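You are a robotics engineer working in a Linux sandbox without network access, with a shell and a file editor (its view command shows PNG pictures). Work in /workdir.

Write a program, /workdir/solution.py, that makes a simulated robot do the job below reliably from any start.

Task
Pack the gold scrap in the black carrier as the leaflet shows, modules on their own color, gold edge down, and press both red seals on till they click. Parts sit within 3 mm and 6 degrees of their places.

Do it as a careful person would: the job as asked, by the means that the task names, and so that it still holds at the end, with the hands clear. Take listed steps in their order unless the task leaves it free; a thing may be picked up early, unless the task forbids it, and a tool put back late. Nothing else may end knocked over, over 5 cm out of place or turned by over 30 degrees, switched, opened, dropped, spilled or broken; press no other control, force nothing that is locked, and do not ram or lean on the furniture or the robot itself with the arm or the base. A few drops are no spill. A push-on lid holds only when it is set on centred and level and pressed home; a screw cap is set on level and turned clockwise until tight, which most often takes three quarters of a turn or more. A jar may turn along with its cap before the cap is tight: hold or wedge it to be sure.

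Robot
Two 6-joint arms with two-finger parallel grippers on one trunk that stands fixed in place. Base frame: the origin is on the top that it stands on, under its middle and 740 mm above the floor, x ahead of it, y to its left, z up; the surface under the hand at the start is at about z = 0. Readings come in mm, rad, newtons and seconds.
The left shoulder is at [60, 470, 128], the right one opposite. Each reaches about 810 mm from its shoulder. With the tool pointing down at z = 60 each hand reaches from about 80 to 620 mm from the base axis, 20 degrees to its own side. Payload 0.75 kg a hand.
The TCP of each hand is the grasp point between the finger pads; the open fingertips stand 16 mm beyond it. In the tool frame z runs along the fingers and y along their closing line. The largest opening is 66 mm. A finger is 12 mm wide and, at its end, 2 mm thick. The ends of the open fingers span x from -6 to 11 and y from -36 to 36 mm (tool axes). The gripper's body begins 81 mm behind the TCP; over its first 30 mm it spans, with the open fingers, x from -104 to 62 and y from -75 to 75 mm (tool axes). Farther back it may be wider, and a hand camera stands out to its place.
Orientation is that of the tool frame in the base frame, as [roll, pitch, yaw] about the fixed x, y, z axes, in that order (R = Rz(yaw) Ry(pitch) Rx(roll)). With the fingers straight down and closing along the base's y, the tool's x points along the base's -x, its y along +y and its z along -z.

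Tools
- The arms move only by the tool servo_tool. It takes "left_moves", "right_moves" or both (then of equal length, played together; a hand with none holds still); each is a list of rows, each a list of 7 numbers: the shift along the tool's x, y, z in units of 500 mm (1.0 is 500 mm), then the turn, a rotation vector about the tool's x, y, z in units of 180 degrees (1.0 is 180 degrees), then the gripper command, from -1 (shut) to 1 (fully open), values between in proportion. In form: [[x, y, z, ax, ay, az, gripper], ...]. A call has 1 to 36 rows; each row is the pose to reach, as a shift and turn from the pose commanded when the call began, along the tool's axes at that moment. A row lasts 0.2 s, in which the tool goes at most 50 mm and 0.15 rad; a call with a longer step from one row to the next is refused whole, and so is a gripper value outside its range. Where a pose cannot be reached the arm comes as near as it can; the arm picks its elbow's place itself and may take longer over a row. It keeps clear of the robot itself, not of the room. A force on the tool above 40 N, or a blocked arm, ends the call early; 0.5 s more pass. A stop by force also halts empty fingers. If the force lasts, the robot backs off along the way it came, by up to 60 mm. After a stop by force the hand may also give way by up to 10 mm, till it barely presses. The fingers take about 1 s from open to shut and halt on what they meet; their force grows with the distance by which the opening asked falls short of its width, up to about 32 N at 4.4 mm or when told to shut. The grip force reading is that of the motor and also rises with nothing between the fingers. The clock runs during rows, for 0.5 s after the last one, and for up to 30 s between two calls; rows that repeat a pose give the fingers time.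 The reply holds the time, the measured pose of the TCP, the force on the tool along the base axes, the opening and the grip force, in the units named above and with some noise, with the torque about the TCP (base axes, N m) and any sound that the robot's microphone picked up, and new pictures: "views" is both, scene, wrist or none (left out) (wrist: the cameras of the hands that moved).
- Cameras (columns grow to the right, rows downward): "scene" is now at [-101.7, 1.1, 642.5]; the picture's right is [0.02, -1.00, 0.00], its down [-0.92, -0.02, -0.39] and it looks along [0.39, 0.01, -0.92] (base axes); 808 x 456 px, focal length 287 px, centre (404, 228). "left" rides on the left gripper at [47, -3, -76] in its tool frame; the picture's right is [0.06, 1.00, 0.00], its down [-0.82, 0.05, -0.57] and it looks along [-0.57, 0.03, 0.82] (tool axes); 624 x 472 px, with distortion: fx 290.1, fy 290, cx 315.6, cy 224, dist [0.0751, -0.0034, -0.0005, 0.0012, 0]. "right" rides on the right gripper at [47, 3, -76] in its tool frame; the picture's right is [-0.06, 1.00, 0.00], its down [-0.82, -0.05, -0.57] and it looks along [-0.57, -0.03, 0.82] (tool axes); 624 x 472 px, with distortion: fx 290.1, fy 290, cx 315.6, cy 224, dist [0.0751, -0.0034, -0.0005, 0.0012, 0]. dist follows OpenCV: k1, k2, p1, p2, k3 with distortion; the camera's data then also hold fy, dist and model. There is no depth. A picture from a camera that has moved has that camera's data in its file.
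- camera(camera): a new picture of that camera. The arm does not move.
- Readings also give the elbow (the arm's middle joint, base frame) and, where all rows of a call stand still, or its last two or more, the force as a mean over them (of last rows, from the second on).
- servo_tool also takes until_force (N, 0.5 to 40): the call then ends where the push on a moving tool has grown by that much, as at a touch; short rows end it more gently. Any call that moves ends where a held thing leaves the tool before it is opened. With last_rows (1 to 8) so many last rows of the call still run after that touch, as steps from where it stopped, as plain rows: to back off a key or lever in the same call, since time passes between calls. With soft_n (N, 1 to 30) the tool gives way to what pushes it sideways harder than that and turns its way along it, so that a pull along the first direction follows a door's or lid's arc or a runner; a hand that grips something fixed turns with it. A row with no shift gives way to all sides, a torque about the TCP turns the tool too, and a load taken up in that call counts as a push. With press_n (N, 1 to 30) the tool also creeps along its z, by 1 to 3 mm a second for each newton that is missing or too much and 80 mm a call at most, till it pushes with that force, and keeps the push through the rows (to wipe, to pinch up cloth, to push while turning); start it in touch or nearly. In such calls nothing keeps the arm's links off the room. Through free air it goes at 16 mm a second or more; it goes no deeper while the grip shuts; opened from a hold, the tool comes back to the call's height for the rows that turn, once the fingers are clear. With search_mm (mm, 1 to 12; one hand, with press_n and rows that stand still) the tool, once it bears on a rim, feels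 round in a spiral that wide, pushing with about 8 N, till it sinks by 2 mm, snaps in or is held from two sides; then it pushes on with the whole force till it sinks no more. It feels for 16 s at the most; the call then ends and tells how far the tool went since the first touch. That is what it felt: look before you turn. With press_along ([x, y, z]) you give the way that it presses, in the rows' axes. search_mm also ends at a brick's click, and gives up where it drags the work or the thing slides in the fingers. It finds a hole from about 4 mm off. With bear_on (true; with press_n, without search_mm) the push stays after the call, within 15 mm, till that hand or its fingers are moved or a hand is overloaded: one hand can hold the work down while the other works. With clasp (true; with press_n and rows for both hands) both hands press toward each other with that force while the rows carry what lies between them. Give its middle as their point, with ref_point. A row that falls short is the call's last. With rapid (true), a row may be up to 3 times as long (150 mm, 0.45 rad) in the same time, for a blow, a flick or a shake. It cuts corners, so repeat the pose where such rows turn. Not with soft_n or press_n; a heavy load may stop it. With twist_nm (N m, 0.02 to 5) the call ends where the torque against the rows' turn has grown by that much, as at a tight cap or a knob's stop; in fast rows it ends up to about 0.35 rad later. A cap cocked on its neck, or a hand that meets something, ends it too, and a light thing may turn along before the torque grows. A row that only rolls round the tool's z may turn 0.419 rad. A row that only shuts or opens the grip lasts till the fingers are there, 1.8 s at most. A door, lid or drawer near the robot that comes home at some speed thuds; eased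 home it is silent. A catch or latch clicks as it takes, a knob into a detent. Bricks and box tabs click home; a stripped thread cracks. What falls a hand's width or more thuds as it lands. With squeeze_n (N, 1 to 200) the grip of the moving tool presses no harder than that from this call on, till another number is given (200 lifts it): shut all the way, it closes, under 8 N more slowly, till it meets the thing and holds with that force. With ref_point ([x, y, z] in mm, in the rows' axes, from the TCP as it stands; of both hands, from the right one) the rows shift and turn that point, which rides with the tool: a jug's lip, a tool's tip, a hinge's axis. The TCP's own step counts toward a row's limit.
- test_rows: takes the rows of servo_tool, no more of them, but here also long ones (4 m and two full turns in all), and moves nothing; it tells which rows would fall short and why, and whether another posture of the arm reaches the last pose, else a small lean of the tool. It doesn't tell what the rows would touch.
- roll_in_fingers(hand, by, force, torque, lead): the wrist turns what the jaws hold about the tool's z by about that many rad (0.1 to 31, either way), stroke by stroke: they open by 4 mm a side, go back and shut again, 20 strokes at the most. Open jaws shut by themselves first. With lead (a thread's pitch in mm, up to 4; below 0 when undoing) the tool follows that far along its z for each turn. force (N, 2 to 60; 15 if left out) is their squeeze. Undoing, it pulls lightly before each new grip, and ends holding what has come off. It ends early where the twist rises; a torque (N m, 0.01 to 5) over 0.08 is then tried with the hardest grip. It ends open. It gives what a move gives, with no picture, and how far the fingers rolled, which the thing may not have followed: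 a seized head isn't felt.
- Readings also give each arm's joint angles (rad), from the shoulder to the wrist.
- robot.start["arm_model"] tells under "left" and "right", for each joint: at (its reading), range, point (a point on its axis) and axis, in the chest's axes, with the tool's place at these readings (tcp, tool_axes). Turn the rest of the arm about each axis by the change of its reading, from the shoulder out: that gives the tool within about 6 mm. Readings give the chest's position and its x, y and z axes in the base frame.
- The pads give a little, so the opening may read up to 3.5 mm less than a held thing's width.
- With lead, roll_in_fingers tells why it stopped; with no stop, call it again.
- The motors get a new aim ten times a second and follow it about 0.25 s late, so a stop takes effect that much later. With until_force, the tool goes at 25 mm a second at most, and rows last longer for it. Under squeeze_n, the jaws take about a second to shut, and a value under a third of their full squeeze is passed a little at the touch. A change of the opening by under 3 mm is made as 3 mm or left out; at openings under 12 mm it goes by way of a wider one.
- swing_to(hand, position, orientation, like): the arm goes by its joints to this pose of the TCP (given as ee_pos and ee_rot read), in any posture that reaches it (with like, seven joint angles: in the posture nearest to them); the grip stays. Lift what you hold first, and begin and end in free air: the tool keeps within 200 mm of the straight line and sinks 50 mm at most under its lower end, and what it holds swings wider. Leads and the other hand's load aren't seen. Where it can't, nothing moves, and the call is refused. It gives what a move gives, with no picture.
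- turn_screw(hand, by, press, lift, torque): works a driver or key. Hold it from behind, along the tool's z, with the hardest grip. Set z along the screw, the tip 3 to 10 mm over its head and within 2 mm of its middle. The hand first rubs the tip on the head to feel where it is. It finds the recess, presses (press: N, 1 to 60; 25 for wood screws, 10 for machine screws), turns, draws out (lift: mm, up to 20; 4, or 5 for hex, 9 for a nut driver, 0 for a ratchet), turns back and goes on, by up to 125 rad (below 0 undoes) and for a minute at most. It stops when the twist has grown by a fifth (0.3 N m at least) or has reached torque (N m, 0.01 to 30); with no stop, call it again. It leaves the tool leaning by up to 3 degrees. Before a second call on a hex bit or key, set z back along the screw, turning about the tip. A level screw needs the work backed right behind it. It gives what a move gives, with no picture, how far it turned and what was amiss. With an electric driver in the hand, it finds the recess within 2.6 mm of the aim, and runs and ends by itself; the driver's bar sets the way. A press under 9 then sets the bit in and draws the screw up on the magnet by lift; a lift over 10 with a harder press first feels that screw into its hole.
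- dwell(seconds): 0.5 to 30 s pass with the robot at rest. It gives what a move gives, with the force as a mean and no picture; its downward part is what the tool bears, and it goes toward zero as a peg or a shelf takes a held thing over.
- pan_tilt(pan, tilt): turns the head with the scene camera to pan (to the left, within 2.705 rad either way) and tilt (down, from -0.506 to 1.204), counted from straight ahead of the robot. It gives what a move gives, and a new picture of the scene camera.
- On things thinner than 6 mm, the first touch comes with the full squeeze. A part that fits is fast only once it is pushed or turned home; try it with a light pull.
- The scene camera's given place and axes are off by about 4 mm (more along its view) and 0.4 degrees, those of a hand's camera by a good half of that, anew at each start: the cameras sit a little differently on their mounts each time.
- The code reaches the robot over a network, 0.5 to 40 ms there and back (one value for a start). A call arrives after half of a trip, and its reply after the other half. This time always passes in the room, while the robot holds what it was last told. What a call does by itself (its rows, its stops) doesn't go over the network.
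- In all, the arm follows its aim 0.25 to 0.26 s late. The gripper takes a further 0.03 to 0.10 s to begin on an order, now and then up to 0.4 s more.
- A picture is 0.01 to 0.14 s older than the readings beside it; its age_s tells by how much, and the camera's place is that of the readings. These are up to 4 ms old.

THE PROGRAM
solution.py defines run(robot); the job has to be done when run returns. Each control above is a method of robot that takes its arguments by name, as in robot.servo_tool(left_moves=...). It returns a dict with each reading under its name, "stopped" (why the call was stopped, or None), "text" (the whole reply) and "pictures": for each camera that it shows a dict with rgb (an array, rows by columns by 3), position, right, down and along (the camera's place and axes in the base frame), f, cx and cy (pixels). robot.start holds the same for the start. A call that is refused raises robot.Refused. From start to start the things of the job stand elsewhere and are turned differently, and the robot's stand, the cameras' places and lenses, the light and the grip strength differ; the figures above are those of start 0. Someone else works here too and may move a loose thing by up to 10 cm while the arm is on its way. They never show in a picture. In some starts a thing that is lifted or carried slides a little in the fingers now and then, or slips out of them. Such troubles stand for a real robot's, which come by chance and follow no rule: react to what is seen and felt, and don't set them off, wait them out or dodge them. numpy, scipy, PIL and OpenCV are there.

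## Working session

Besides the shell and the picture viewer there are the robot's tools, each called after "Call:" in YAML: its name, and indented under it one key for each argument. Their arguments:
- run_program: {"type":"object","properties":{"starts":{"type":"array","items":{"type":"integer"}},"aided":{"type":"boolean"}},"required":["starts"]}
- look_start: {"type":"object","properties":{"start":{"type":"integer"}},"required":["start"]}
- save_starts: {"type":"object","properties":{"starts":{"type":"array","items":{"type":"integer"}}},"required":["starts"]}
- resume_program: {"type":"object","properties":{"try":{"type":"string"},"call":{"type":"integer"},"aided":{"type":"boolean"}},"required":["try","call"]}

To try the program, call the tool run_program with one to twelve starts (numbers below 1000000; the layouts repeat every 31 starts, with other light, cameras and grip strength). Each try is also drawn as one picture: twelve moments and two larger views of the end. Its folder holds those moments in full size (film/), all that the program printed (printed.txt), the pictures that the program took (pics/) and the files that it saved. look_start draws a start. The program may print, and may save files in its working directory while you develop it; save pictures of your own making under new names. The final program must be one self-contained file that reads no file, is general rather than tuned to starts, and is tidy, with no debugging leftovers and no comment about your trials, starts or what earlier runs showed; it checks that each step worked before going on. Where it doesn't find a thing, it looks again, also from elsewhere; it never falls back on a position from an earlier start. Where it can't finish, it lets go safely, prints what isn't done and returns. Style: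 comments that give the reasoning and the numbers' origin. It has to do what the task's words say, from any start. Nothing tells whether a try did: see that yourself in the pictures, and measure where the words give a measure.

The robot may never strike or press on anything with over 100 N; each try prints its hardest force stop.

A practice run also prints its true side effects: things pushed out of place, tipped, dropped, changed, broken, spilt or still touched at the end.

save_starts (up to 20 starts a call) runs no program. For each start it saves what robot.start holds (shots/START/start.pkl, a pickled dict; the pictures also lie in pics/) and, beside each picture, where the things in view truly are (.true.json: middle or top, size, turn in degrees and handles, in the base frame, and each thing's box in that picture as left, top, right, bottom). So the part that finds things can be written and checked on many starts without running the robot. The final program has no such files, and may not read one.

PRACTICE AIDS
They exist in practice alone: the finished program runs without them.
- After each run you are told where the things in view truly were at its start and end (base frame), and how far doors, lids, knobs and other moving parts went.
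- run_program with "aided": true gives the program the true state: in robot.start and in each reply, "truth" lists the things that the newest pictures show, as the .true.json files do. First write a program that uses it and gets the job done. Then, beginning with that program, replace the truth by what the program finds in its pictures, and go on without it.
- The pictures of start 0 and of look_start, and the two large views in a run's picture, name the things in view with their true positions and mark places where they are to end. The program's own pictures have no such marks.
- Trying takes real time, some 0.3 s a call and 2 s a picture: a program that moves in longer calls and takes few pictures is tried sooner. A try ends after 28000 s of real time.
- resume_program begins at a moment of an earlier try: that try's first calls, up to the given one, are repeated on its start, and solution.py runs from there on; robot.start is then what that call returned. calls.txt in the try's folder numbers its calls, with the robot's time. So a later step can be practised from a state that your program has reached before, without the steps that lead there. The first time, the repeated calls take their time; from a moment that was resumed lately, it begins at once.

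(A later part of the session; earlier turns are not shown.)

```bash
cd /workdir && cat src/s7_job.py
```

```text
# ----------------------------------------------------------------------------
# The job
# ----------------------------------------------------------------------------
# The leaflet's steps: what goes where, in the carrier's frame.
STEPS = ([(MODULES[i // 3], shift(x, 0, FLOOR) @ turn(2, np.pi / 2)) for i, x in enumerate(SLOT_X)]
         + [(kind, shift(PAD_X[kind], y, PAD_TOP)) for kind in PAD_X for y in (-PAD_Y, PAD_Y)]
         + [("bar", shift(BAR_X, 0, FLOOR + MODULE_HEIGHT)), ("lid", shift(z=FLOOR))]
         + [("seal", shift(x, 0, SEAL_SEAT)) for x in (-STUD_X, STUD_X)])
# How far above its seat each kind first meets the carrier.
ENTRY = {"green module": SLOT_TOP - FLOOR, "blue module": SLOT_TOP - FLOOR,
         "large chip": GUIDE_TOP - PAD_TOP, "small chip": GUIDE_TOP - PAD_TOP,
         "bar": POST_TOP - FLOOR - MODULE_HEIGHT, "lid": STUD_TOP - FLOOR, "seal": STUD_TOP - SEAL_SEAT}
# Below this height a part is in its guides, and drops the rest of the way when it is let go.
GUIDED = {kind: (0.75 if kind in MODULES else 0.4 if kind in CHIP_HALF else 0.6) * height
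          for kind, height in ENTRY.items()}
# A part counts as down when no corner seems higher than this: the cameras tell heights to 1 or 2 mm,
# and a part that has missed its seat rests at its ENTRY.
DOWN_BY = {"green module": 8, "blue module": 8, "large chip": 2.7, "small chip": 2.7, "bar": 3.5, "lid": 8, "seal": 6.5}
# A load's pose in the tool frame: the pads fix all but sliding and pivoting between them.
IN_GRIP = np.array([1.5, 0.3, 1.5, 0.006, 0.03, 0.004])
SLID = np.array([4, 0.2, 4, 0.004, 0.02, 0.004])
JOSTLED = np.array([1.5, 1.5, 0, 0, 0, 0.01])               # the carrier is loose and yields to any push
LET_GO = np.array([1.5, 1.5, 2, 0.04, 0.04, 0.03])
SEAL_FORCES = range(8, 37, 4)       # seals take 5 to about 25 N, and the joints' friction swallows some
TRIES, REVIEWS = 12, 4


def footprint(thing):
    x, y, z, half_x, half_y, half_z = thing.shape.boxes[0]
    if thing.kind == "seal":
        half_x = half_y = 0
    return np.c_[rectangle(x, y, half_x, half_y), np.full(4, z - half_z)]


def slid(load):
    """The doubt in a load's pose once it has touched something.  A round seal pivots most easily."""
    axis = EYE[1, :3] * (0.35 if load.kind == "seal" else 0.1)
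    return np.vstack([np.diag(SLID), np.r_[np.cross(axis, load.local()[:3, 3] - TIP), axis]])


def outlook(T, away):
    """The pose, HOVER away from the grasp T, for a first look.

    Tipped toward its camera, the hand would look over the thing; so it draws back until the thing
    lies at most 25 mm toward the camera from the fingertips, some 28 degrees off the picture's middle.
    """
    side = T[:3, 0] - away * (T[:3, 0] @ away)
    excess = max(0, -HOVER * (T[:3, 0] @ away) - 25)
    return shift(*(HOVER * away + excess * side / (side @ side))) @ T


class Packer:
    def __init__(self, robot):
        self.cell = Cell(robot)
        self.kalman, self.watchers, self.steps = self.cell.kalman, [], list(STEPS)
        self.done = []          # (thing, seat) of the steps that are behind
        self.setbacks = 0       # troubles since the last pick

    # -- exact positioning ----------------------------------------------------
    def home_in(self, arm, target, points, tolerance, observe, away=UP):
        """Approach again and again until these tool points are within tolerance of their place."""
        def miss():
            off = apply(arm.world(), points) - apply(target(), points)
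            along = off @ away
            return max(norm(off - np.outer(along, away)).max() / tolerance, abs(along).max() / 2.5)

        first = shift(*(7 * away)) @ target()       # the first may miss by 6 mm any way
        arm.approach(first, away)
        arm.learn(first, 1.0)
        observe()
        short = []
        for attempt in range(14):
            arm.approach(target(), away)
            arm.learn(target(), 0.6 if attempt < 2 else 0.4)
            off = gap(arm.world(), target())[:3]
            short.append(off @ away > 4)        # twice what it scatters by
            if attempt and (norm(off) > 10 or all(short[-2:])):
                break                   # something is in the way
            allowed = 1 + max(0, attempt - 3) / 8
            if miss() < allowed:        # the readings alone show when to go round again
                observe()
                if miss() < 1.2 * allowed:
                    return
        raise Trouble(f"the {arm.side} hand does not settle where it should")

    def sight(self, arm, thing):
        """See the thing where it is expected.  One in the other hand is there for sure, however poorly it shows."""
        held = isinstance(thing.parent, Arm)
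        doubt = slid(thing) if held else STANDING if thing.kind in MODULES else PUSHED
        if not self.cell.track(self.cell.look(arm), thing, doubt, 0.3 if thing.kind in MODULES else 0.5) and not held:
            thing.lost = True
            raise Trouble(f"the {thing.kind} is not where it was")

    def check_grip(self, arm):
        thing = arm.held
        if arm.width < max(1.2, arm.grasp.width - 5):               # the pads give by up to 3.5 mm
            thing.put(thing.world(), ASKEW)
            thing.lost, arm.held = True, None
            raise Trouble(f"the {thing.kind} has slipped out")

    def check_load(self, arm, view):
        """See how the load sits in the fingers now."""
        self.check_grip(arm)
        self.kalman.loosen(arm.held.block, slid(arm.held) / 20)
        self.cell.track(view, arm.held, slid(arm.held), 0.35)
        arm.grasp.T = inv(arm.held.local())

    def check_own_load(self, arm):
        self.check_grip(arm)
        if not arm.grasp.on_rim:
            self.check_load(arm, self.cell.look(arm))

    # -- taking and leaving ---------------------------------------------------
    def take(self, arm, thing, grasp, away):
        """From a first look at a distance to closed fingers."""
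        def target(height):
            return shift(*(height * away)) @ thing.world() @ grasp.T

        arm.opening = OPEN
        thing.shunned.append((arm, target(0)))
        self.cell.make_room(arm, target(0))
        self.cell.travel(arm, outlook(target(0), away))
        self.sight(arm, thing)
        arm.grip(grasp.opening)
        tips = TIP + np.array([[0, -1, 0], [0, 1, 0]]) * grasp.opening / 2
        self.home_in(arm, lambda: target(6), tips, 1.8, lambda: None, away)
        # A module that lies flat is caught only by fingertips that slide along its support.
        arm.follow(arm.glide(target(6), target(-2 if thing.kind in MODULES and not grasp.on_rim else 0)))
        arm.grip(0)
        if not max(1.2, grasp.width - 5) < arm.width < grasp.width + 1.5:
            arm.grip(grasp.opening)
            arm.back_off(away, HOVER)
            thing.lost = thing.parent is None
            raise Trouble(f"the fingers missed the {thing.kind}")
        # Closing centres the thing and squares it to the pads; the rest stays as it was.
        in_hand = gap(inv(arm.world()) @ thing.world(), inv(grasp.T))
        thing.put(nudged(inv(grasp.T), in_hand * [1, 0, 1, 0, 1, 0]), IN_GRIP, arm)
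        arm.held, arm.grasp = thing, copy.copy(grasp)
        thing.shunned.pop()

    def pick(self, arm, thing, grasp):
        closing = (thing.world() @ grasp.T)[:3, 1]
        self.take(arm, thing, grasp, unit(UP - closing * closing[2]))   # as upright as the pads' gap allows
        self.setbacks = 0
        arm.back_off(UP, HOVER)
        self.check_own_load(arm)

    def release(self, arm):
        arm.press_down(0)               # stop pressing first, or the hand would jump as it opens
        thing, T = arm.held, arm.held.world()
        arm.grip(arm.grasp.opening)
        arm.held = None
        thing.put(T, LET_GO)
        arm.back_off(UP, HOVER)
        arm.grip(OPEN)

    def set_down(self, arm, spot):
        """Leave the load on a free spot of the table."""
        thing = arm.held
        self.cell.make_room(arm, spot @ inv(thing.local()))
        self.cell.travel(arm, raised(spot @ inv(thing.local()), HOVER))
        self.check_own_load(arm)
        T = spot @ inv(thing.local())
        self.home_in(arm, lambda: raised(T, 6), apply(thing.local(), footprint(thing)), 3, lambda: None)
        arm.follow(arm.glide(raised(T, 6), raised(T, -1)))
        self.release(arm)
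        thing.put(spot, RESTING)
        self.sight(arm, thing)

    def lay_down(self, arm):
        """Leave the load, if there is one, on the table, however it may lie then."""
        thing = arm.held
        plan = thing and Planner(self.cell, thing).resting()
        if plan:
            self.set_down(arm, plan[3])
            thing.lost = True

    def hand_over(self, giver, meeting, grasp):
        thing, taker, given = giver.held, self.cell.other(giver), giver.grasp
        self.cell.park(taker)
        self.cell.travel(giver, meeting @ inv(thing.local()))
        self.check_own_load(giver)
        self.take(taker, thing, grasp, -(thing.world() @ grasp.T)[:3, 2])
        giver.held = None
        giver.grip(given.opening)
        giver.back_off(-giver.world()[:3, 2], HOVER)
        giver.opening = OPEN
        self.cell.park(giver)
        self.check_own_load(taker)

    # -- seating --------------------------------------------------------------
    def post_watcher(self, arm, goal):
        """Bring the other hand's camera to where it sees the load at its goal from the side."""
        thing, other = arm.held, self.cell.other(arm)
        points = apply(goal, thing.shape.boxes[-2:, :3] if thing.kind == "lid" else thing.shape.boxes[:1, :3])
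        self.watchers = []
        if thing.kind in (*CHIP_HALF, "seal"):      # their own hand's camera sees these best
            return
        for point in sorted(points, key=lambda point: norm(point - other.shoulder)):      # the lid: one of its tabs
            def cost(camera):
                square = facing(camera, goal) if thing.kind in MODULES else 1
                return norm(camera[:3, 3] - point) / 100 + 6 * (1 - square) if square > FACING else np.inf

            found = self.cell.viewpoint(point, (220, 270, 320, 370), [other], cost,
                                        arm.work_space(goal @ inv(thing.local())))
            if found and self.cell.way(*found)[0] > -6:     # a viewpoint may be a little tighter than a way
                other.opening = OPEN
                self.cell.travel(*found, yielding=True)
                self.watchers = [other]
                return

    def watch_carrier(self, eyes):
        """Pictures from these hands, in which the carrier must be where it was."""
        views = [self.cell.look(eye) for eye in eyes]
        if self.steps[0][0] in CHIP_HALF:
            # From close over a pad, little shows but the carrier's end, and a shadow can pass for that.
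            for view, chip in itertools.product(views, self.cell.things):
                if chip.packed and chip.kind in CHIP_HALF:
                    self.cell.track(view, chip, None)
        seen = [self.cell.track(view, self.cell.carrier, PUSHED, 0.6) for view in views]
        if False in seen and True not in seen:
            self.cell.carrier.lost = True
            raise Trouble("the carrier is not where it was")
        return views

    def observe(self, arm):
        """Refine the carrier and the arm's load with both cameras."""
        eyes = self.watchers + [arm]
        self.check_grip(arm)
        for eye, view in zip(eyes, self.watch_carrier(eyes)):
            if eye is not arm or not arm.grasp.on_rim:
                self.check_load(arm, view)

    def misfit(self, thing, seat):
        """How far each corner of the thing is from its place."""
        return apply(thing.world(), footprint(thing)) - apply(self.cell.carrier.world() @ seat, footprint(thing))

    def way_in(self, arm, seat):
        """The load's poses, in the carrier's frame, from just above its seat to a light push on it."""
        depth = ENTRY[arm.held.kind]
        if arm.held.kind not in MODULES:
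            halt = [3] * (arm.held.kind == "seal")      # a seal that has missed its stud bears no push
            return [raised(seat, height) for height in [depth + 4] + halt + [-1]]
        # The slot's end walls have no lead-in and leave about 1 mm of play.  So the module dips by
        # 4 degrees, its lower corner goes in 2 mm short of the wall, and a slant brings that corner
        # against the wall before the other one, 9 mm higher, goes in.  Levelling it swings the wrist
        # and makes the hand stray by 3 mm, so that waits until both corners are between the walls.
        end = np.sign(arm.grasp.T[0, 3])
        dipped = shift(end * MODULE_HALF) @ turn(1, end * 4 * DEG) @ shift(-end * MODULE_HALF)
        slant = [seat @ shift(end * along, 0, depth - sunk) @ dipped for along, sunk in ((-4, -4), (2.3, 10), (2, 15))]
        return slant + [raised(seat, -4)]

    def lower(self, arm, seat):
        """Bring the load down into its seat.

        The hand scatters by about 1 mm, as much as the seats' play, and its joints' slack swallows any
        small correction.  So a load that lands on a rim is lifted and brought down anew.
        """
        thing, carrier, way = arm.held, self.cell.carrier, self.way_in(arm, seat)

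        def tool(T):
            return carrier.world() @ T @ inv(thing.local())

        # The lid's wall passes the bar's end with only 6 mm to spare, so the lid is lined up above the bar first.
        stations = [(raised(seat, MODULE_HEIGHT + BAR_HEIGHT + 8), 3)] * (thing.kind == "lid")
        fickle = thing.kind in (*MODULES, "seal")       # these pivot in the fingers when they miss
        stations += [(way[0], 1.1 if fickle else 1.5)]
        self.cell.make_room(arm, tool(seat))
        self.cell.travel(arm, raised(tool(stations[0][0]), 42))
        self.post_watcher(arm, carrier.world() @ seat)
        self.observe(arm)
        away = carrier.world()[:3, :3] @ unit(gap(way[0], way[1])[:3])
        # Unless it succeeds, this pose is shunned; a fickle part has but one go a time, so it gets a second.
        shunned = list(thing.shunned)
        thing.shunned += [(arm, tool(seat))] * (self.setbacks > 0 or not fickle)
        for station, tolerance in stations:
            self.home_in(arm, lambda: tool(station), apply(thing.local(), footprint(thing)), tolerance,
                         lambda: self.observe(arm), away)

        def descend(a, b, anew):
            down = arm.glide(tool(a), tool(b))
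            if anew:
                arm.approach(tool(a), away, down)
            else:
                arm.follow(down)
            self.kalman.loosen(carrier.block, JOSTLED)
            self.observe(arm)
            heights = self.misfit(thing, seat)[:, 2]
            height = heights.max() if b is way[-1] else heights.min()
            return height < GUIDED[thing.kind] or thing.kind == "seal" and self.cell.clicked

        for attempt in range(1 if fickle else 8):
            if all(descend(a, b, attempt > 0) for a, b in zip(way, way[1:])):
                thing.shunned = shunned
                return
            miss = gap(carrier.world() @ seat, thing.world()) * [1, 1, 0, 0, 0, 1]
            if not fickle:
                arm.learn(nudged(thing.world(), miss) @ inv(thing.local()), 0.5)
            arm.back_off(UP, 30)
        raise Trouble(f"the {thing.kind} does not go down into its place")

    def press(self, arm):
        """Press on a seal, no harder than it takes to make it click."""
        limit = 26 if arm.held else 36      # beyond the first it slides in the fingers; at 40 N the robot stops
        with contextlib.suppress(Collision):
            for force in SEAL_FORCES:
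                if not self.cell.clicked and norm(arm.reply[arm.side + "_force"]) < limit:
                    arm.press_down(force)

    def insert(self, arm, seat):
        thing = arm.held
        self.lower(arm, seat)
        if thing.kind == "seal":
            self.press(arm)
        self.release(arm)
        self.kalman.loosen(self.cell.carrier.block, JOSTLED)
        thing.put(seat, LET_GO, self.cell.carrier)
        self.verify(thing, seat, self.watch_carrier(self.watchers + [arm]))

    def press_home(self, seal):
        """Press a seal that sits on its stud, but has not clicked, with shut fingertips."""
        _, arm, grasp = min(Planner(self.cell, seal).holds, key=lambda hold: hold[0], default=(None,) * 3)
        if not arm:
            raise Trouble("no hand gets at the seal")

        # Leaning tips touch with one corner.  Off the seal's middle, it would cock the seal on its stud.
        corner = TIP - (4.8 * np.sign(round(grasp.T[2, 0], 1)), 0, 0)

        def above():    # that corner 7 mm over its top
            return seal.world() @ pose(grasp.T[:3, :3], (0, 0, SEAL_HEIGHT + 7)) @ shift(*-corner)

        arm.opening = OPEN
        self.cell.make_room(arm, above())
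        self.cell.travel(arm, raised(above(), 45))
        self.sight(arm, seal)
        arm.grip(0)
        self.home_in(arm, above, corner[None], 1.2, lambda: None)
        arm.follow(arm.glide(above(), raised(above(), -9)))
        self.press(arm)
        arm.press_down(0)
        arm.back_off(UP, HOVER)
        if not self.cell.clicked:
            raise Trouble("the seal has not clicked")

    def in_place(self, thing, seat):
        """Whether the thing, as last seen, is down in this seat."""
        # The seats leave 1 mm of play, so a part that is down and near is within the task's 3 mm.
        near = (20, 6) if thing.kind in MODULES else 5      # where a module is along its length is hard to read

        def fits(T):
            off = self.misfit(thing, T)
            aside = abs(off[:, :2] @ (self.cell.carrier.world() @ T)[:2, :2]).max(0)
            height = off[:, 2].max() - min(0, off[:, 2].min())      # no corner can really be below its seat
            return height < DOWN_BY[thing.kind] and (aside < near).all()

        standing = not (thing.lost or isinstance(thing.parent, Arm)) and thing.world()[2, 2] > 0.9
        return standing and any(map(fits, turned_copies(thing.kind, seat)))

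    def verify(self, thing, seat, views):
        """Tell from these pictures, or else from a new one, whether a part is down in its seat.

        Pulling at a part that sits right would do harm, so the fit is not let loose: the seated pose
        is weighed only against those with one end or both caught on the seat's rim.
        """
        cell, height = self.cell, ENTRY[thing.kind]
        tip, lean = np.arcsin(height / 2 / thing.shape.boxes[0, 3]), min(0.1, 3 / thing.shape.extent)
        doubt = np.array([1.5, 1.5, 2.5, lean, lean, 0.03])

        def support(T):
            thing.put(T, doubt, cell.carrier)
            fits = [Fit(self.kalman, view, thing, cell.things) for view in views]
            return sum(fit.evidence - fit.surprise / 10 for fit in fits) + 0.5 * (T is seat)

        def telling(camera):    # edge on, a module with one end up looks all but the same
            return thing.kind not in MODULES or facing(camera, cell.carrier.world() @ seat) > FACING

        perched = [raised(seat, height)] + [raised(seat, height / 2) @ turn(axis, side * tip) for side in (-1, 1)
                                            for axis in ((0, 1) if thing.kind in CHIP_HALF else (1,))]
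        for last in (False, True):
            thing.put(max([seat] + perched, key=support), doubt, cell.carrier)
            seen = any([cell.track(view, thing, None, 0.35) and (last or telling(view.world())) for view in views])
            if seen and self.in_place(thing, seat):
                thing.put(seat, LET_GO / 2, cell.carrier)
                return
            if not last:
                cameras = [view.world() for view in views]
                views = [cell.look_at(thing.centre(), 190 + thing.shape.extent / 2, unlike=cameras,
                                      slant=0.8 * (thing.kind in MODULES), fit=telling)]
                cell.track(views[0], cell.carrier, PUSHED, 0.6)
        thing.lost = not seen
        raise Trouble(f"the {thing.kind} does not sit right")

    # -- the steps ------------------------------------------------------------
    def fetch(self, thing, seat):
        """Get the thing into a hand that can seat it, if need be by way of the other hand or the table."""
        for _ in range(4):
            planner = Planner(self.cell, thing)
            goals = turned_copies(thing.kind, self.cell.carrier.world() @ seat)
            plan = direct = planner.direct(planner.holds, goals)
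            if not direct or direct[0] > 7:     # awkward: a stretched arm, a steep lean or a tight squeeze
                passing = thing.kind in MODULES or thing.kind == "bar" and thing.world()[2, 2] < 0.5
                detour = planner.handover(goals) if passing else planner.relay(goals)
                if detour and (not direct or detour[0] + 5 < direct[0]):
                    plan = detour
            plan = plan or planner.resting()
            if not plan:
                thing.lost = not isinstance(thing.parent, Arm)      # a new look may place it better
                break
            _, arm, grasp, *place = plan
            if not arm.held:
                self.pick(arm, thing, grasp)
            if plan is direct:
                return
            (self.hand_over if len(place) == 2 else self.set_down)(arm, *place)
        raise Trouble(f"no hand can bring the {thing.kind} to its place")

    def recover(self, thing):
        for lost in (t for t in (self.cell.carrier, thing) if t.lost):
            self.cell.find(lost, lost.centre())

    def pack(self, thing, seat):
        cell = self.cell
        if isinstance(thing.parent, Arm) and self.setbacks >= 3:    # it may not sit in the fingers as it seems to
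            self.lay_down(thing.parent)
        self.recover(thing)
        seats = turned_copies(thing.kind, seat)
        if self.in_place(thing, seat) or thing.kind == "seal" and cell.clicked:
            self.verify(thing, min(seats, key=lambda T: norm(gap(cell.carrier.world() @ T, thing.world())[3:])), [])
        else:
            self.fetch(thing, seat)
            arm, planner = thing.parent, Planner(cell, thing)

            def cost(option):
                T = cell.carrier.world() @ option
                return reach_cost(arm, T @ arm.grasp.T) + planner.risk(arm, T, arm.grasp)

            self.insert(arm, min(seats, key=cost))
        if thing.kind == "seal" and not cell.clicked:
            self.press_home(thing)
        thing.packed = True

    def take_off(self, thing):
        """Leave the thing on the table, if it is in a hand or on the carrier."""
        self.recover(thing)
        beyond = abs(apply(inv(self.cell.carrier.world()), thing.centre())) - self.cell.carrier.shape.boxes[0, 3:]
        if isinstance(thing.parent, Arm) or beyond[:2].max() < 10:
            plan = Planner(self.cell, thing).resting()
            if not plan:
                raise Trouble(f"there is no room to lay the {thing.kind} down")
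            _, arm, grasp, spot = plan
            if not arm.held:
                self.pick(arm, thing, grasp)
            self.set_down(arm, spot)

    def review(self, cover):
        """A bar or lid that will not go on may rest on a part that is out of its seat.  Take such steps back."""
        self.persist(self.take_off, cover)
        for i, (thing, seat) in reversed(list(enumerate(self.done))):
            if thing.kind in MODULES and self.cell.all("bar")[0].packed:    # a bar that sits right holds them down
                break
            try:
                self.verify(thing, seat, [])
            except Trouble as trouble:
                print(trouble)
                del self.done[i]
                self.steps.insert(0, (thing.kind, seat))
                thing.packed, thing.lost = False, True
                self.persist(self.take_off if thing.kind == "bar" else self.recover, thing)

    def regroup(self):
        """After a trouble: note what has been lost and get the hands clear of the things."""
        for arm in self.cell.arms:
            arm.lead = -SAG
            with contextlib.suppress(Trouble):
                if arm.world()[2, 3] < 75:
                    arm.back_off(UP, 50)
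            try:
                if arm.held:
                    self.check_grip(arm)
            except Trouble as trouble:
                print(trouble)

    def persist(self, step, *arguments, tries=TRIES):
        """Try a step again and again, but do not keep running into something."""
        while True:
            try:
                return step(*arguments)
            except Trouble as trouble:
                print(trouble)
                self.setbacks += 1
                self.regroup()
                tries -= TRIES / 3 if isinstance(trouble, Collision) else 1
                if tries <= 0:
                    raise

    def work(self):
        cell = self.cell
        for arm in cell.arms:
            arm.swing(arm.park_pose())
            arm.parked = True
        self.persist(cell.survey_table)
        for arm in cell.arms:
            self.persist(cell.calibrate, arm)
        self.persist(cell.survey_rack)
        self.persist(cell.survey_chips)
        self.pack_all()

    def pack_all(self):
        cell, reviews = self.cell, REVIEWS
        while self.steps:
            kind, seat = self.steps[0]
            goal = (cell.carrier.world() @ seat)[:3, 3]
            thing = min((t for t in cell.all(kind) if not t.packed), key=lambda t: (t.lost, norm(t.centre() - goal)))
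            cell.clicked = False
            wary = kind in ("bar", "lid") and reviews > 0       # trying these again could upset what lies under them
            try:
                self.persist(self.pack, thing, seat, tries=1 if wary else TRIES)
            except Trouble:
                if not wary:
                    raise
                reviews -= 1
                with contextlib.suppress(Trouble):
                    self.review(thing)
            else:
                self.done.append((thing, self.steps.pop(0)[1]))

    def finish(self):
        """Lay down whatever is still held and take the hands away."""
        for arm in self.cell.arms:
            with contextlib.suppress(Trouble):
                self.persist(self.lay_down, arm)
        for arm in self.cell.arms:
            with contextlib.suppress(Trouble):
                self.cell.park(arm)


def run(robot):
    packer = Packer(robot)
    try:
        with contextlib.suppress(Trouble):      # each trouble has been printed as it came
            packer.work()
    finally:
        packer.finish()
        print("Not done: " + ", ".join(kind for kind, _ in packer.steps) if packer.steps else "Packed and sealed.")
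```

```bash
cd /workdir && cat src/s5_cell.py
```

```text
# ----------------------------------------------------------------------------
# The work cell: what is where, and how to move among it
# ----------------------------------------------------------------------------
HEAD_ERROR = np.array([4, 4, 6, 0.008, 0.008, 0.008])       # 4 mm and 0.4 degrees, as specified
HEAD_TILT = 1.15                                            # shows the table from the trunk to its far edge
STANDING = np.array([2, 2, 0.2, 0.008, 0.008, 0.02])         # a module can lean in its slot
FACING = 0.55       # a module's glossy face shows its packages up to 60 degrees off its normal


def facing(camera, T):
    """How squarely a camera faces a module in pose T: from 0, edge on, to 1."""
    return abs(unit(camera[:3, 3] - apply(T, UP * MODULE_HEIGHT / 2)) @ T[:3, 1])


class Cell:
    def __init__(self, robot):
        self.robot, self.kalman = robot, Filter()
        self.arms = [Arm(robot.start, self.call, self.kalman, side) for side in ("left", "right")]
        self.head_error = self.kalman.add(HEAD_ERROR)
        self.view_errors = [self.kalman.add(PLAY) for _ in range(5)]    # of the pictures of one hunt
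        self.things, self.carrier, self.rack, self.clicked = [], None, None, False
        stand = Shape()
        for half, top in ((54, 45), (40, 110), (32, 700)):      # the trunk: foot, joint and post
            stand.box(0, 0, half, half, 0, top)
        for arm in self.arms:
            stand.box(*arm.shoulder[:2], 100, 100, 0, 25)
            for halves in ((92, 40), (70, 70), (40, 92)):       # the robot keeps a hand up to 100 mm off a shoulder
                stand.box(*arm.shoulder[:2], *halves, 0, 200)
        self.fixtures = [(EYE, stand.boxes)]

    def call(self, control, **arguments):
        """Use one of the robot's controls.  Both arms are read each time: an idle one creeps by millimetres."""
        try:
            reply = getattr(self.robot, control)(**arguments)
        except self.robot.Refused as refusal:
            raise Trouble(f"the robot refuses: {refusal}") from refusal
        for arm in self.arms:
            arm.read(reply)
        for sound in re.findall("snap|click|pop", " ".join(re.findall("heard.*", reply["text"]))):
            self.clicked = sound != "pop"       # a seal pops as it is pulled off
        return reply

    def other(self, arm):
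        return self.arms[arm is self.arms[0]]

    def all(self, kind):
        return [t for t in self.things if t.kind == kind]

    def obstacles(self, without=(), beside=None):
        """Everything that is not in a hand; beside an arm, the other arm and its load as well."""
        placed = [(t.world(), t.shape.boxes) for t in self.things if t not in without
                  and (beside is None or t is not beside.held) and (t is self.carrier or not t.lost)]
        if beside is None:
            return Obstacles(self.fixtures + placed)
        other = self.other(beside)
        return Obstacles(self.fixtures + placed, other.balls(other.q, gripper_balls(other.width)))

    # -- moving ---------------------------------------------------------------
    def make_room(self, arm, T):
        """Send the other arm away if it is idle and stands near where this one is to work."""
        other = self.other(arm)
        if not other.held and ball_clearance(arm.work_space(T), other.balls(other.q, gripper_balls(OPEN))) < 15:
            self.park(other)

    def way(self, arm, T):
        """The plainest way to T that keeps clear of everything: (mm to spare, joint path)."""
        gripper = gripper_balls(max(arm.width, arm.opening))
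        if arm.held:
            load = apply(arm.held.local(), arm.held.shape.surface(arm.held.shape.extent / 14 + 3))
            gripper = np.vstack([gripper, np.c_[load, np.zeros(len(load))]])
        obstacles, start, goal = self.obstacles(beside=arm), arm.world(), arm.joints(T)

        def clearance(q):
            return obstacles.clearance(arm.balls(q, gripper))

        def lowest(P):
            return apply(P, gripper[:, :3])[:, 2].min()

        # Things may have been moved since they were seen, and a stretched arm can trail 30 mm below its
        # aim.  So on a long way, hand and load stay that much above the highest, the lid's handle.
        levels = (0 if norm(gap(T, start)[:3]) < 80 else 105, 150, 220)
        fold, stretch = np.array([0, -0.3, 0.2, 0, 0.1, 0]), np.array([0, 0.4, -0.7, 0, 0.3, 0])
        random, best = np.random.default_rng(0), (-np.inf, None)
        detours = list(itertools.product(levels, [0.5], (0 * fold, fold, stretch, 2 * fold, 2 * stretch)))
        detours += [(random.choice(levels), random.uniform(0, 1, 6), size * random.normal(size=6))
                    for size in np.linspace(0.1, 0.6, 250)]     # each joint moves early or late, and swerves
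        for level, share, swerve in detours:
            a, b = (np.clip(arm.joints(raised(P, max(0, level - lowest(P)))), JOINT_MIN, JOINT_MAX) for P in (start, T))
            path = [arm.q, a, np.clip(a + share * (b - a) + swerve, JOINT_MIN, JOINT_MAX), b, goal]
            if best[1] and (lowest(forward(arm.shoulder, path[2])) < level - 40 or strain(path[2]) == np.inf):
                continue
            steps = np.vstack([np.linspace(p, q, int(abs(q - p).max() / 0.03) + 2) for p, q in zip(path, path[1:])])
            # Near either end the way need only be as free as that end is.
            ends = [(q, clearance(q)) for q in (arm.q, goal)] + [(q, max(3, clearance(q))) for q in (a, b)]
            need = np.minimum(18, np.min([free - 2 + 80 * norm(steps - q) for q, free in ends], 0))
            spare = np.inf
            for i in random.permutation(len(steps)):
                spare = min(spare, clearance(steps[i]) - need[i])
                if spare <= best[0]:
                    break
            if spare > best[0]:
                best = (spare, [q for p, q in zip(path, path[1:]) if norm(q - p) > 1e-3])
            if spare >= 0:
                break
        return best

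    def travel(self, arm, T, yielding=False):
        other = self.other(arm)
        spare, path = self.way(arm, T)
        if spare < 0 and not (yielding or other.parked or other.held and other.world()[2, 3] < 150):
            with contextlib.suppress(Trouble):
                self.park(other, yielding=True)
            spare, path = self.way(arm, T)
        if spare < -12:
            raise Trouble(f"the {arm.side} arm has no free way")
        arm.follow(path + path[-1:] * 2)        # the last two rows let the arm come to rest

    def park(self, arm, yielding=False):
        if not arm.parked:
            self.travel(arm, arm.park_pose(), yielding)
            arm.swing(arm.park_pose())      # an absolute pose, so the aim is known exactly again
            arm.parked = True

    # -- looking --------------------------------------------------------------
    def look(self, arm):
        picture = self.robot.camera(camera=arm.side)["pictures"][arm.side]
        arm.locate(camera_pose(picture) @ inv(arm.mount))
        view = View(picture, lambda x=None: arm.world(x) @ arm.camera_mount(x),
                    np.r_[arm.unknowns(), arm.mount_error], [self.other(arm)])
        if not arm.calibrated and arm.width > OPEN - 1:
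            fit = Fit(self.kalman, view, arm.fingers, [])
            if fit.share > 0.6:
                self.kalman.accept(fit)
        view.mask_fingers(arm.camera_mount(), max(arm.width, 0))
        return view

    def overview(self, pan=0.0):
        """A picture from the head, with the hands out of the way."""
        for arm in self.arms:
            self.park(arm)
        picture = self.call("pan_tilt", pan=pan, tilt=HEAD_TILT)["pictures"]["scene"]
        given = camera_pose(picture)
        return View(picture, lambda x=None: given @ nudged(EYE, (self.kalman.x if x is None else x)[self.head_error]),
                    self.head_error)

    def viewpoint(self, point, distances, arms, cost, busy=None):
        """The cheapest (arm, pose) with the point in sight above the fingers; None if there is none."""
        options, gripper = [], gripper_balls(OPEN)
        obstacles, screens = self.obstacles(), self.obstacles(without=[arm.held for arm in self.arms])
        for arm, distance in itertools.product(arms, distances):
            sight = shift(0.3 * distance - 47, 0, 76 - 0.95 * distance)     # 17 degrees off the tool's axis
            for heading, lean in itertools.product(np.arange(0, 360, 20) * DEG, np.array([0, 15, 30, 45]) * DEG):
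                T = shift(*point) @ turn(2, heading) @ DOWN @ turn(1, -lean) @ sight
                q = arm.joints(T)
                options.append((strain(q) + 0.3 * norm(q - arm.q) + arm.parked + cost(T @ arm.mount), arm, T))
        for _, arm, T in sorted((o for o in options if o[0] < np.inf), key=lambda option: option[0]):
            balls, ray = arm.balls(arm.joints(T), gripper), np.linspace(apply(T, arm.mount[:3, 3]), point, 30)[:-8]
            if (obstacles.clearance(balls) >= 15 and screens.clearance(np.c_[ray, np.zeros(22)]) > 0
                    and (busy is None or ball_clearance(balls, busy) >= 20)):
                return arm, T
        return None

    def look_at(self, point, distance, arms=None, unlike=(), slant=0.0, fit=lambda camera: True):
        """A picture of the point from about slant off the upright, and well away from these earlier camera poses."""
        def cost(camera):
            ray = unit(camera[:3, 3] - point)
            apart = np.array([norm(unit(P[:3, 3] - point) - ray) for P in unlike])
            if (apart < 0.35).any() or any(norm(rotvec(inv(P) @ camera)) < 0.7 for P in unlike) or not fit(camera):
                return np.inf
            return 2 * abs(np.arccos(ray[2]) - slant) + 4 * slant * np.exp(-2 * apart ** 2).sum()

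        found = self.viewpoint(point, [distance], arms or [arm for arm in self.arms if not arm.held], cost)
        if not found:
            raise Trouble("no hand camera can get a view of the place")
        arm, T = found
        if not self.other(arm).held:
            self.park(self.other(arm))
        arm.opening = OPEN
        self.travel(arm, T)
        return self.look(arm)

    def track(self, view, thing, doubt=PUSHED, enough=0.5, guess=None):
        """Refine a thing that may have moved by doubt: whether it was seen, or None if it is out of sight."""
        fit = Fit(self.kalman, view, thing, self.things)
        seen = fit.share > min(enough, 0.45)    # shadows swallow edges, and chance does not put them where expected
        if fit.share < 0.9 and doubt is not None:
            loosened, moved = self.refit(view, thing, doubt, guess)
            if moved.evidence > fit.evidence + 0.15 * abs(fit.evidence) + 0.4 and moved.share > enough:
                self.kalman.P, fit, seen = loosened.P, moved, True
        if seen:
            self.kalman.accept(fit)
        return None if fit.expected < 12 else seen

    def refit(self, view, thing, doubt, guess):
        """The filter and the fit on the assumption that the thing has moved by about doubt."""
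        loosened, aliases = Filter(self.kalman), []
        loosened.loosen(thing.block, doubt)
        if thing.kind in MODULES:
            face_on = facing(view.world(), thing.world()) > FACING - 0.05
            if face_on or not isinstance(thing.parent, Arm):     # edge on, the fingers hide a held one's end
                loosened.loosen(thing.block, np.r_[12 * thing.local()[:3, 0], 0, 0, 0][None])
            if face_on:     # the row of packages also fits when it is shifted by one or two
                aliases = [shift(k * PITCH) for k in (-2, -1, 1, 2)]
        fits = [Fit(loosened, view, thing, self.things, guess)]
        T = view.world() @ fits[0].relative(fits[0].x)
        fits += [Fit(loosened, view, thing, self.things, T @ alias) for alias in aliases]
        return loosened, max(fits, key=lambda fit: fit.evidence - fit.surprise / 10)

    def known(self, besides):
        return [t for t in self.things if besides not in (t, t.parent) and not t.lost]

    def candidates(self, view, thing):
        """Rough poses at which the thing may stand upright in a picture from the head."""
        shape, height = thing.shape, PEDESTAL_TOP * (thing.kind in CHIP_HALF)
        if thing in self.things and shape.extent > 100:     # moved by 10 cm at most
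            yield align(view, shape, flattened(thing.world()), 125, 45)[1]
        reach, tried = max(8, 0.55 * shape.blob), []
        for seed in seeds(view, shape, height + shape.anchor[2], self.known(thing)):
            if len(tried) < 8 and all(norm(seed - earlier) > 0.7 * reach for earlier in tried):
                tried.append(seed)
                yield align(view, shape, shift(*(seed - shape.anchor)), reach, shape.period / 2)[1]

    def detect(self, view, thing, enough=0.55):
        """Seek an upright thing of this kind that is not yet accounted for, and place the thing there."""
        others = self.known(thing)
        alike = twins(thing, others)
        taken = Obstacles(self.fixtures + [(t.world(), t.shape.boxes) for t in others])
        best, before, eye = (enough, None), (thing.base, thing.parent), view.world()[:3, 3]
        doubt = LEVEL if thing.kind in CHIP_HALF else RESTING
        for T in self.candidates(view.without(bodies(alike)), thing):
            trial = Filter(self.kalman)
            trial.forget(thing.block, doubt)
            thing.base, thing.parent = T, None
            fit = Fit(trial, view, thing, self.things)
            centre, X = thing.centre(fit.x), fit.relative(fit.x)
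            twin = any(norm(np.cross(t.centre() - eye, unit(centre - eye))) < t.shape.boxes[0, 3:5].min() + 6
                       for t in alike)
            load = [(X @ t.local(), t.shape.boxes) for t in self.things if t.parent is thing]
            whole = len(view.outline(thing.shape, X, load, masked=False)[0])
            merit = min(fit.share, fit.hits / (0.6 * whole + 3))        # most of it must show
            if merit > best[0] and not twin and taken.clearance(np.array([[*centre[:2], max(centre[2], 1), 0]])) > 0.5:
                best = (merit, T)
            if best[0] > 0.85:
                break
        thing.base, thing.parent = before
        if best[1] is None:
            return False
        thing.put(best[1], doubt)
        self.kalman.accept(Fit(self.kalman, view, thing, self.things))
        return True

    def seen_from_head(self, thing, near):
        return any(self.detect(self.overview(pan), thing) for pan in (0, 0.35 * np.sign(near[1] + 1e-6)))

    def views_round(self, spot, distance):
        """Pictures of spot(), from above and then from all sides, which stay valid when the arm moves on."""
        cameras = []
        for block in self.view_errors:
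            view = self.look_at(spot(), distance, unlike=cameras, slant=0.7 * bool(cameras))
            if self.carrier and not self.carrier.lost:      # it tells where the camera really is
                self.track(view, self.carrier, PUSHED, 0.6)
            cameras.append(view.world())
            self.kalman.forget(block, PLAY)
            view.world = lambda x=None, T=cameras[-1], i=block: nudged(T, (self.kalman.x if x is None else x)[i])
            view.unknowns, view.hands = block, []
            yield view

    def hunt(self, thing, spot, hopeful):
        """Seek the thing round a spot; unless hopeful, only if the first picture shows some of its colour there."""
        middle = spot = np.r_[spot[:2], max(15, thing.shape.core[:, 2].mean())]
        hunt, last = Hunt(thing, self.known(thing), middle, thing in self.things), thing.world()
        with contextlib.suppress(Trouble):      # some spots are out of the cameras' reach
            for count, view in enumerate(self.views_round(lambda: spot, 210 + thing.shape.extent / 2), 1):
                hunt.add(view)
                densest = hunt.densest()
                if densest is None and count == 1 and not hopeful:
                    break
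                if densest is not None and thing.kind != "lid":     # the carrier is as black as the lid's handle
                    spot = densest
                if count >= 3 and hunt.conclude(self.kalman, last):
                    # At the edge of the pictures or of the grid, a thing is easily taken the wrong way round.
                    return norm((thing.centre() - middle)[:2]) < 100 or self.hunt(thing, thing.centre(), True)
        return False

    def spots(self, thing, near):
        """(spot, hopeful): where it was last, then where the head suspects it, then outward over the whole table."""
        if thing.kind == "lid" and self.seen_from_head(thing, near):
            yield thing.centre(), True
        if thing in self.things:
            yield near, True
        known = self.known(thing)
        suspects = seeds(self.overview().without(bodies(twins(thing, known))), thing.shape, 18, known)[:12]
        yield from zip(sorted(suspects, key=lambda spot: norm((spot - near)[:2]) > 250), (True, False, False, False))
        grid = [np.array([x, y, 0.0]) for x in (110, 310, 510) for y in range(-500, 501, 200)]
        yield from ((spot, False) for spot in sorted(grid, key=lambda spot: norm(spot - near)))

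    def racked(self, view):
        """(kind, rough pose) of each module that stands in the rack and is not accounted for."""
        for y in RACK_Y:
            T = self.rack.world() @ shift(0, y, RACK_FLOOR)
            if all(norm(t.world()[:3, 3] - T[:3, 3]) > 12 for t in self.things if t.kind in MODULES and not t.lost):
                score, T, kind = max(((*align(view, SHAPES[kind], T, 8, 3), kind) for kind in MODULES),
                                     key=lambda option: option[0])
                if score > 0.25:        # between its neighbours, little but its rim shows
                    yield kind, T @ shift(-(inv(self.rack.world()) @ T)[0, 3])      # it stands in the rack's middle

    def seen_in_rack(self, thing, spot):
        """A module that slips out over the rack can drop back into a slot."""
        if thing.kind not in MODULES or norm((spot - self.rack.centre())[:2]) > 120:
            return False
        view, last = self.look_at(self.rack.centre(), 220), thing.world()
        for kind, T in self.racked(view):
            thing.put(T, STANDING)
            if kind == thing.kind and self.track(view, thing, STANDING, 0.25):
                return True
        thing.put(last, ASKEW)
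        return False

    def find(self, thing, near):
        """Find a thing anew.  The carrier can only slide, and the head sees it well enough."""
        if not (self.seen_from_head(thing, near) if thing.kind == "carrier" else
                any(self.hunt(thing, spot, hopeful) or self.seen_in_rack(thing, spot)
                    for spot, hopeful in self.spots(thing, near))):
            raise Trouble(f"the {thing.kind} is nowhere to be seen")
        thing.lost = False
        if thing not in self.things:
            self.things.append(thing)

    # -- the first survey -----------------------------------------------------
    def survey_table(self):
        view, missing = self.overview(), []
        counts = {"carrier": 1, "leaflet": 1, "rack": 1, "lid": 1, "bar": 1, "seal": 2, "large chip": 2}
        for kind, count in counts.items():
            for _ in range(count - len(self.all(kind))):
                thing = Thing(self.kalman, kind, EYE)
                found = self.detect(view, thing, 0.45)
                (self.things if found else missing).append(thing)
        for thing in missing:
            if thing.kind != "leaflet":
                self.find(thing, TABLE_MIDDLE)
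            elif self.seen_from_head(thing, TABLE_MIDDLE):      # it matters only as an obstacle
                self.things.append(thing)
        self.carrier, self.rack = self.all("carrier")[0], self.all("rack")[0]

    def calibrate(self, arm):
        """Two views of the carrier tell most of what this arm's readings are off by."""
        seen = []
        for radius in (60, 20, 20, 20):
            view = self.look_at(self.carrier.world()[:3, 3], 300, [arm], seen)
            guess = align(view, self.carrier.shape, self.carrier.world(), radius, 10)[1]
            if self.track(view, self.carrier, PUSHED, 0.7, guess):
                seen.append(view.world())
            else:
                self.find(self.carrier, self.carrier.world()[:3, 3])
            if len(seen) == 2:
                arm.calibrated = True
                return
        raise Trouble(f"the {arm.side} camera does not see the carrier")

    def survey_rack(self):
        rack, seen = self.rack, []
        for _ in range(3):
            view = self.look_at(rack.world()[:3, 3], 220, unlike=seen)
            seen.append(view.world())
            self.track(view, rack, PUSHED, 0.3)
            for kind, T in self.racked(view):
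                module = Thing(self.kalman, kind, T, STANDING)
                if self.track(view, module, STANDING, 0.25):
                    self.things.append(module)
            if all(len(self.all(kind)) == 3 for kind in MODULES):
                break
        for kind in MODULES:    # one that is not in the rack is looked for when its turn comes
            for _ in range(3 - len(self.all(kind))):
                self.things.append(Thing(self.kalman, kind, rack.world()))
                self.things[-1].lost = True
        self.things.remove(rack)
        self.fixtures.append((rack.world(), rack.shape.boxes))

    def survey_chips(self):
        """The head sees the small chips poorly, but they wait among the large ones."""
        for chip in self.all("large chip"):
            self.track(self.look_at(chip.centre(), 200), chip)
        while len(self.all("small chip")) < 2:
            self.find(Thing(self.kalman, "small chip", EYE), np.mean([t.centre() for t in self.all("large chip")], 0))
        for kind in CHIP_HALF:      # the foam blocks stay when the chips have left
            self.fixtures += [(shift(*t.world()[:2, 3]), np.array([[0, 0, 2, 40, 45, 2], [0, 0, 8, 11, 11, 7.5]]))
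                              for t in self.all(kind)]
```

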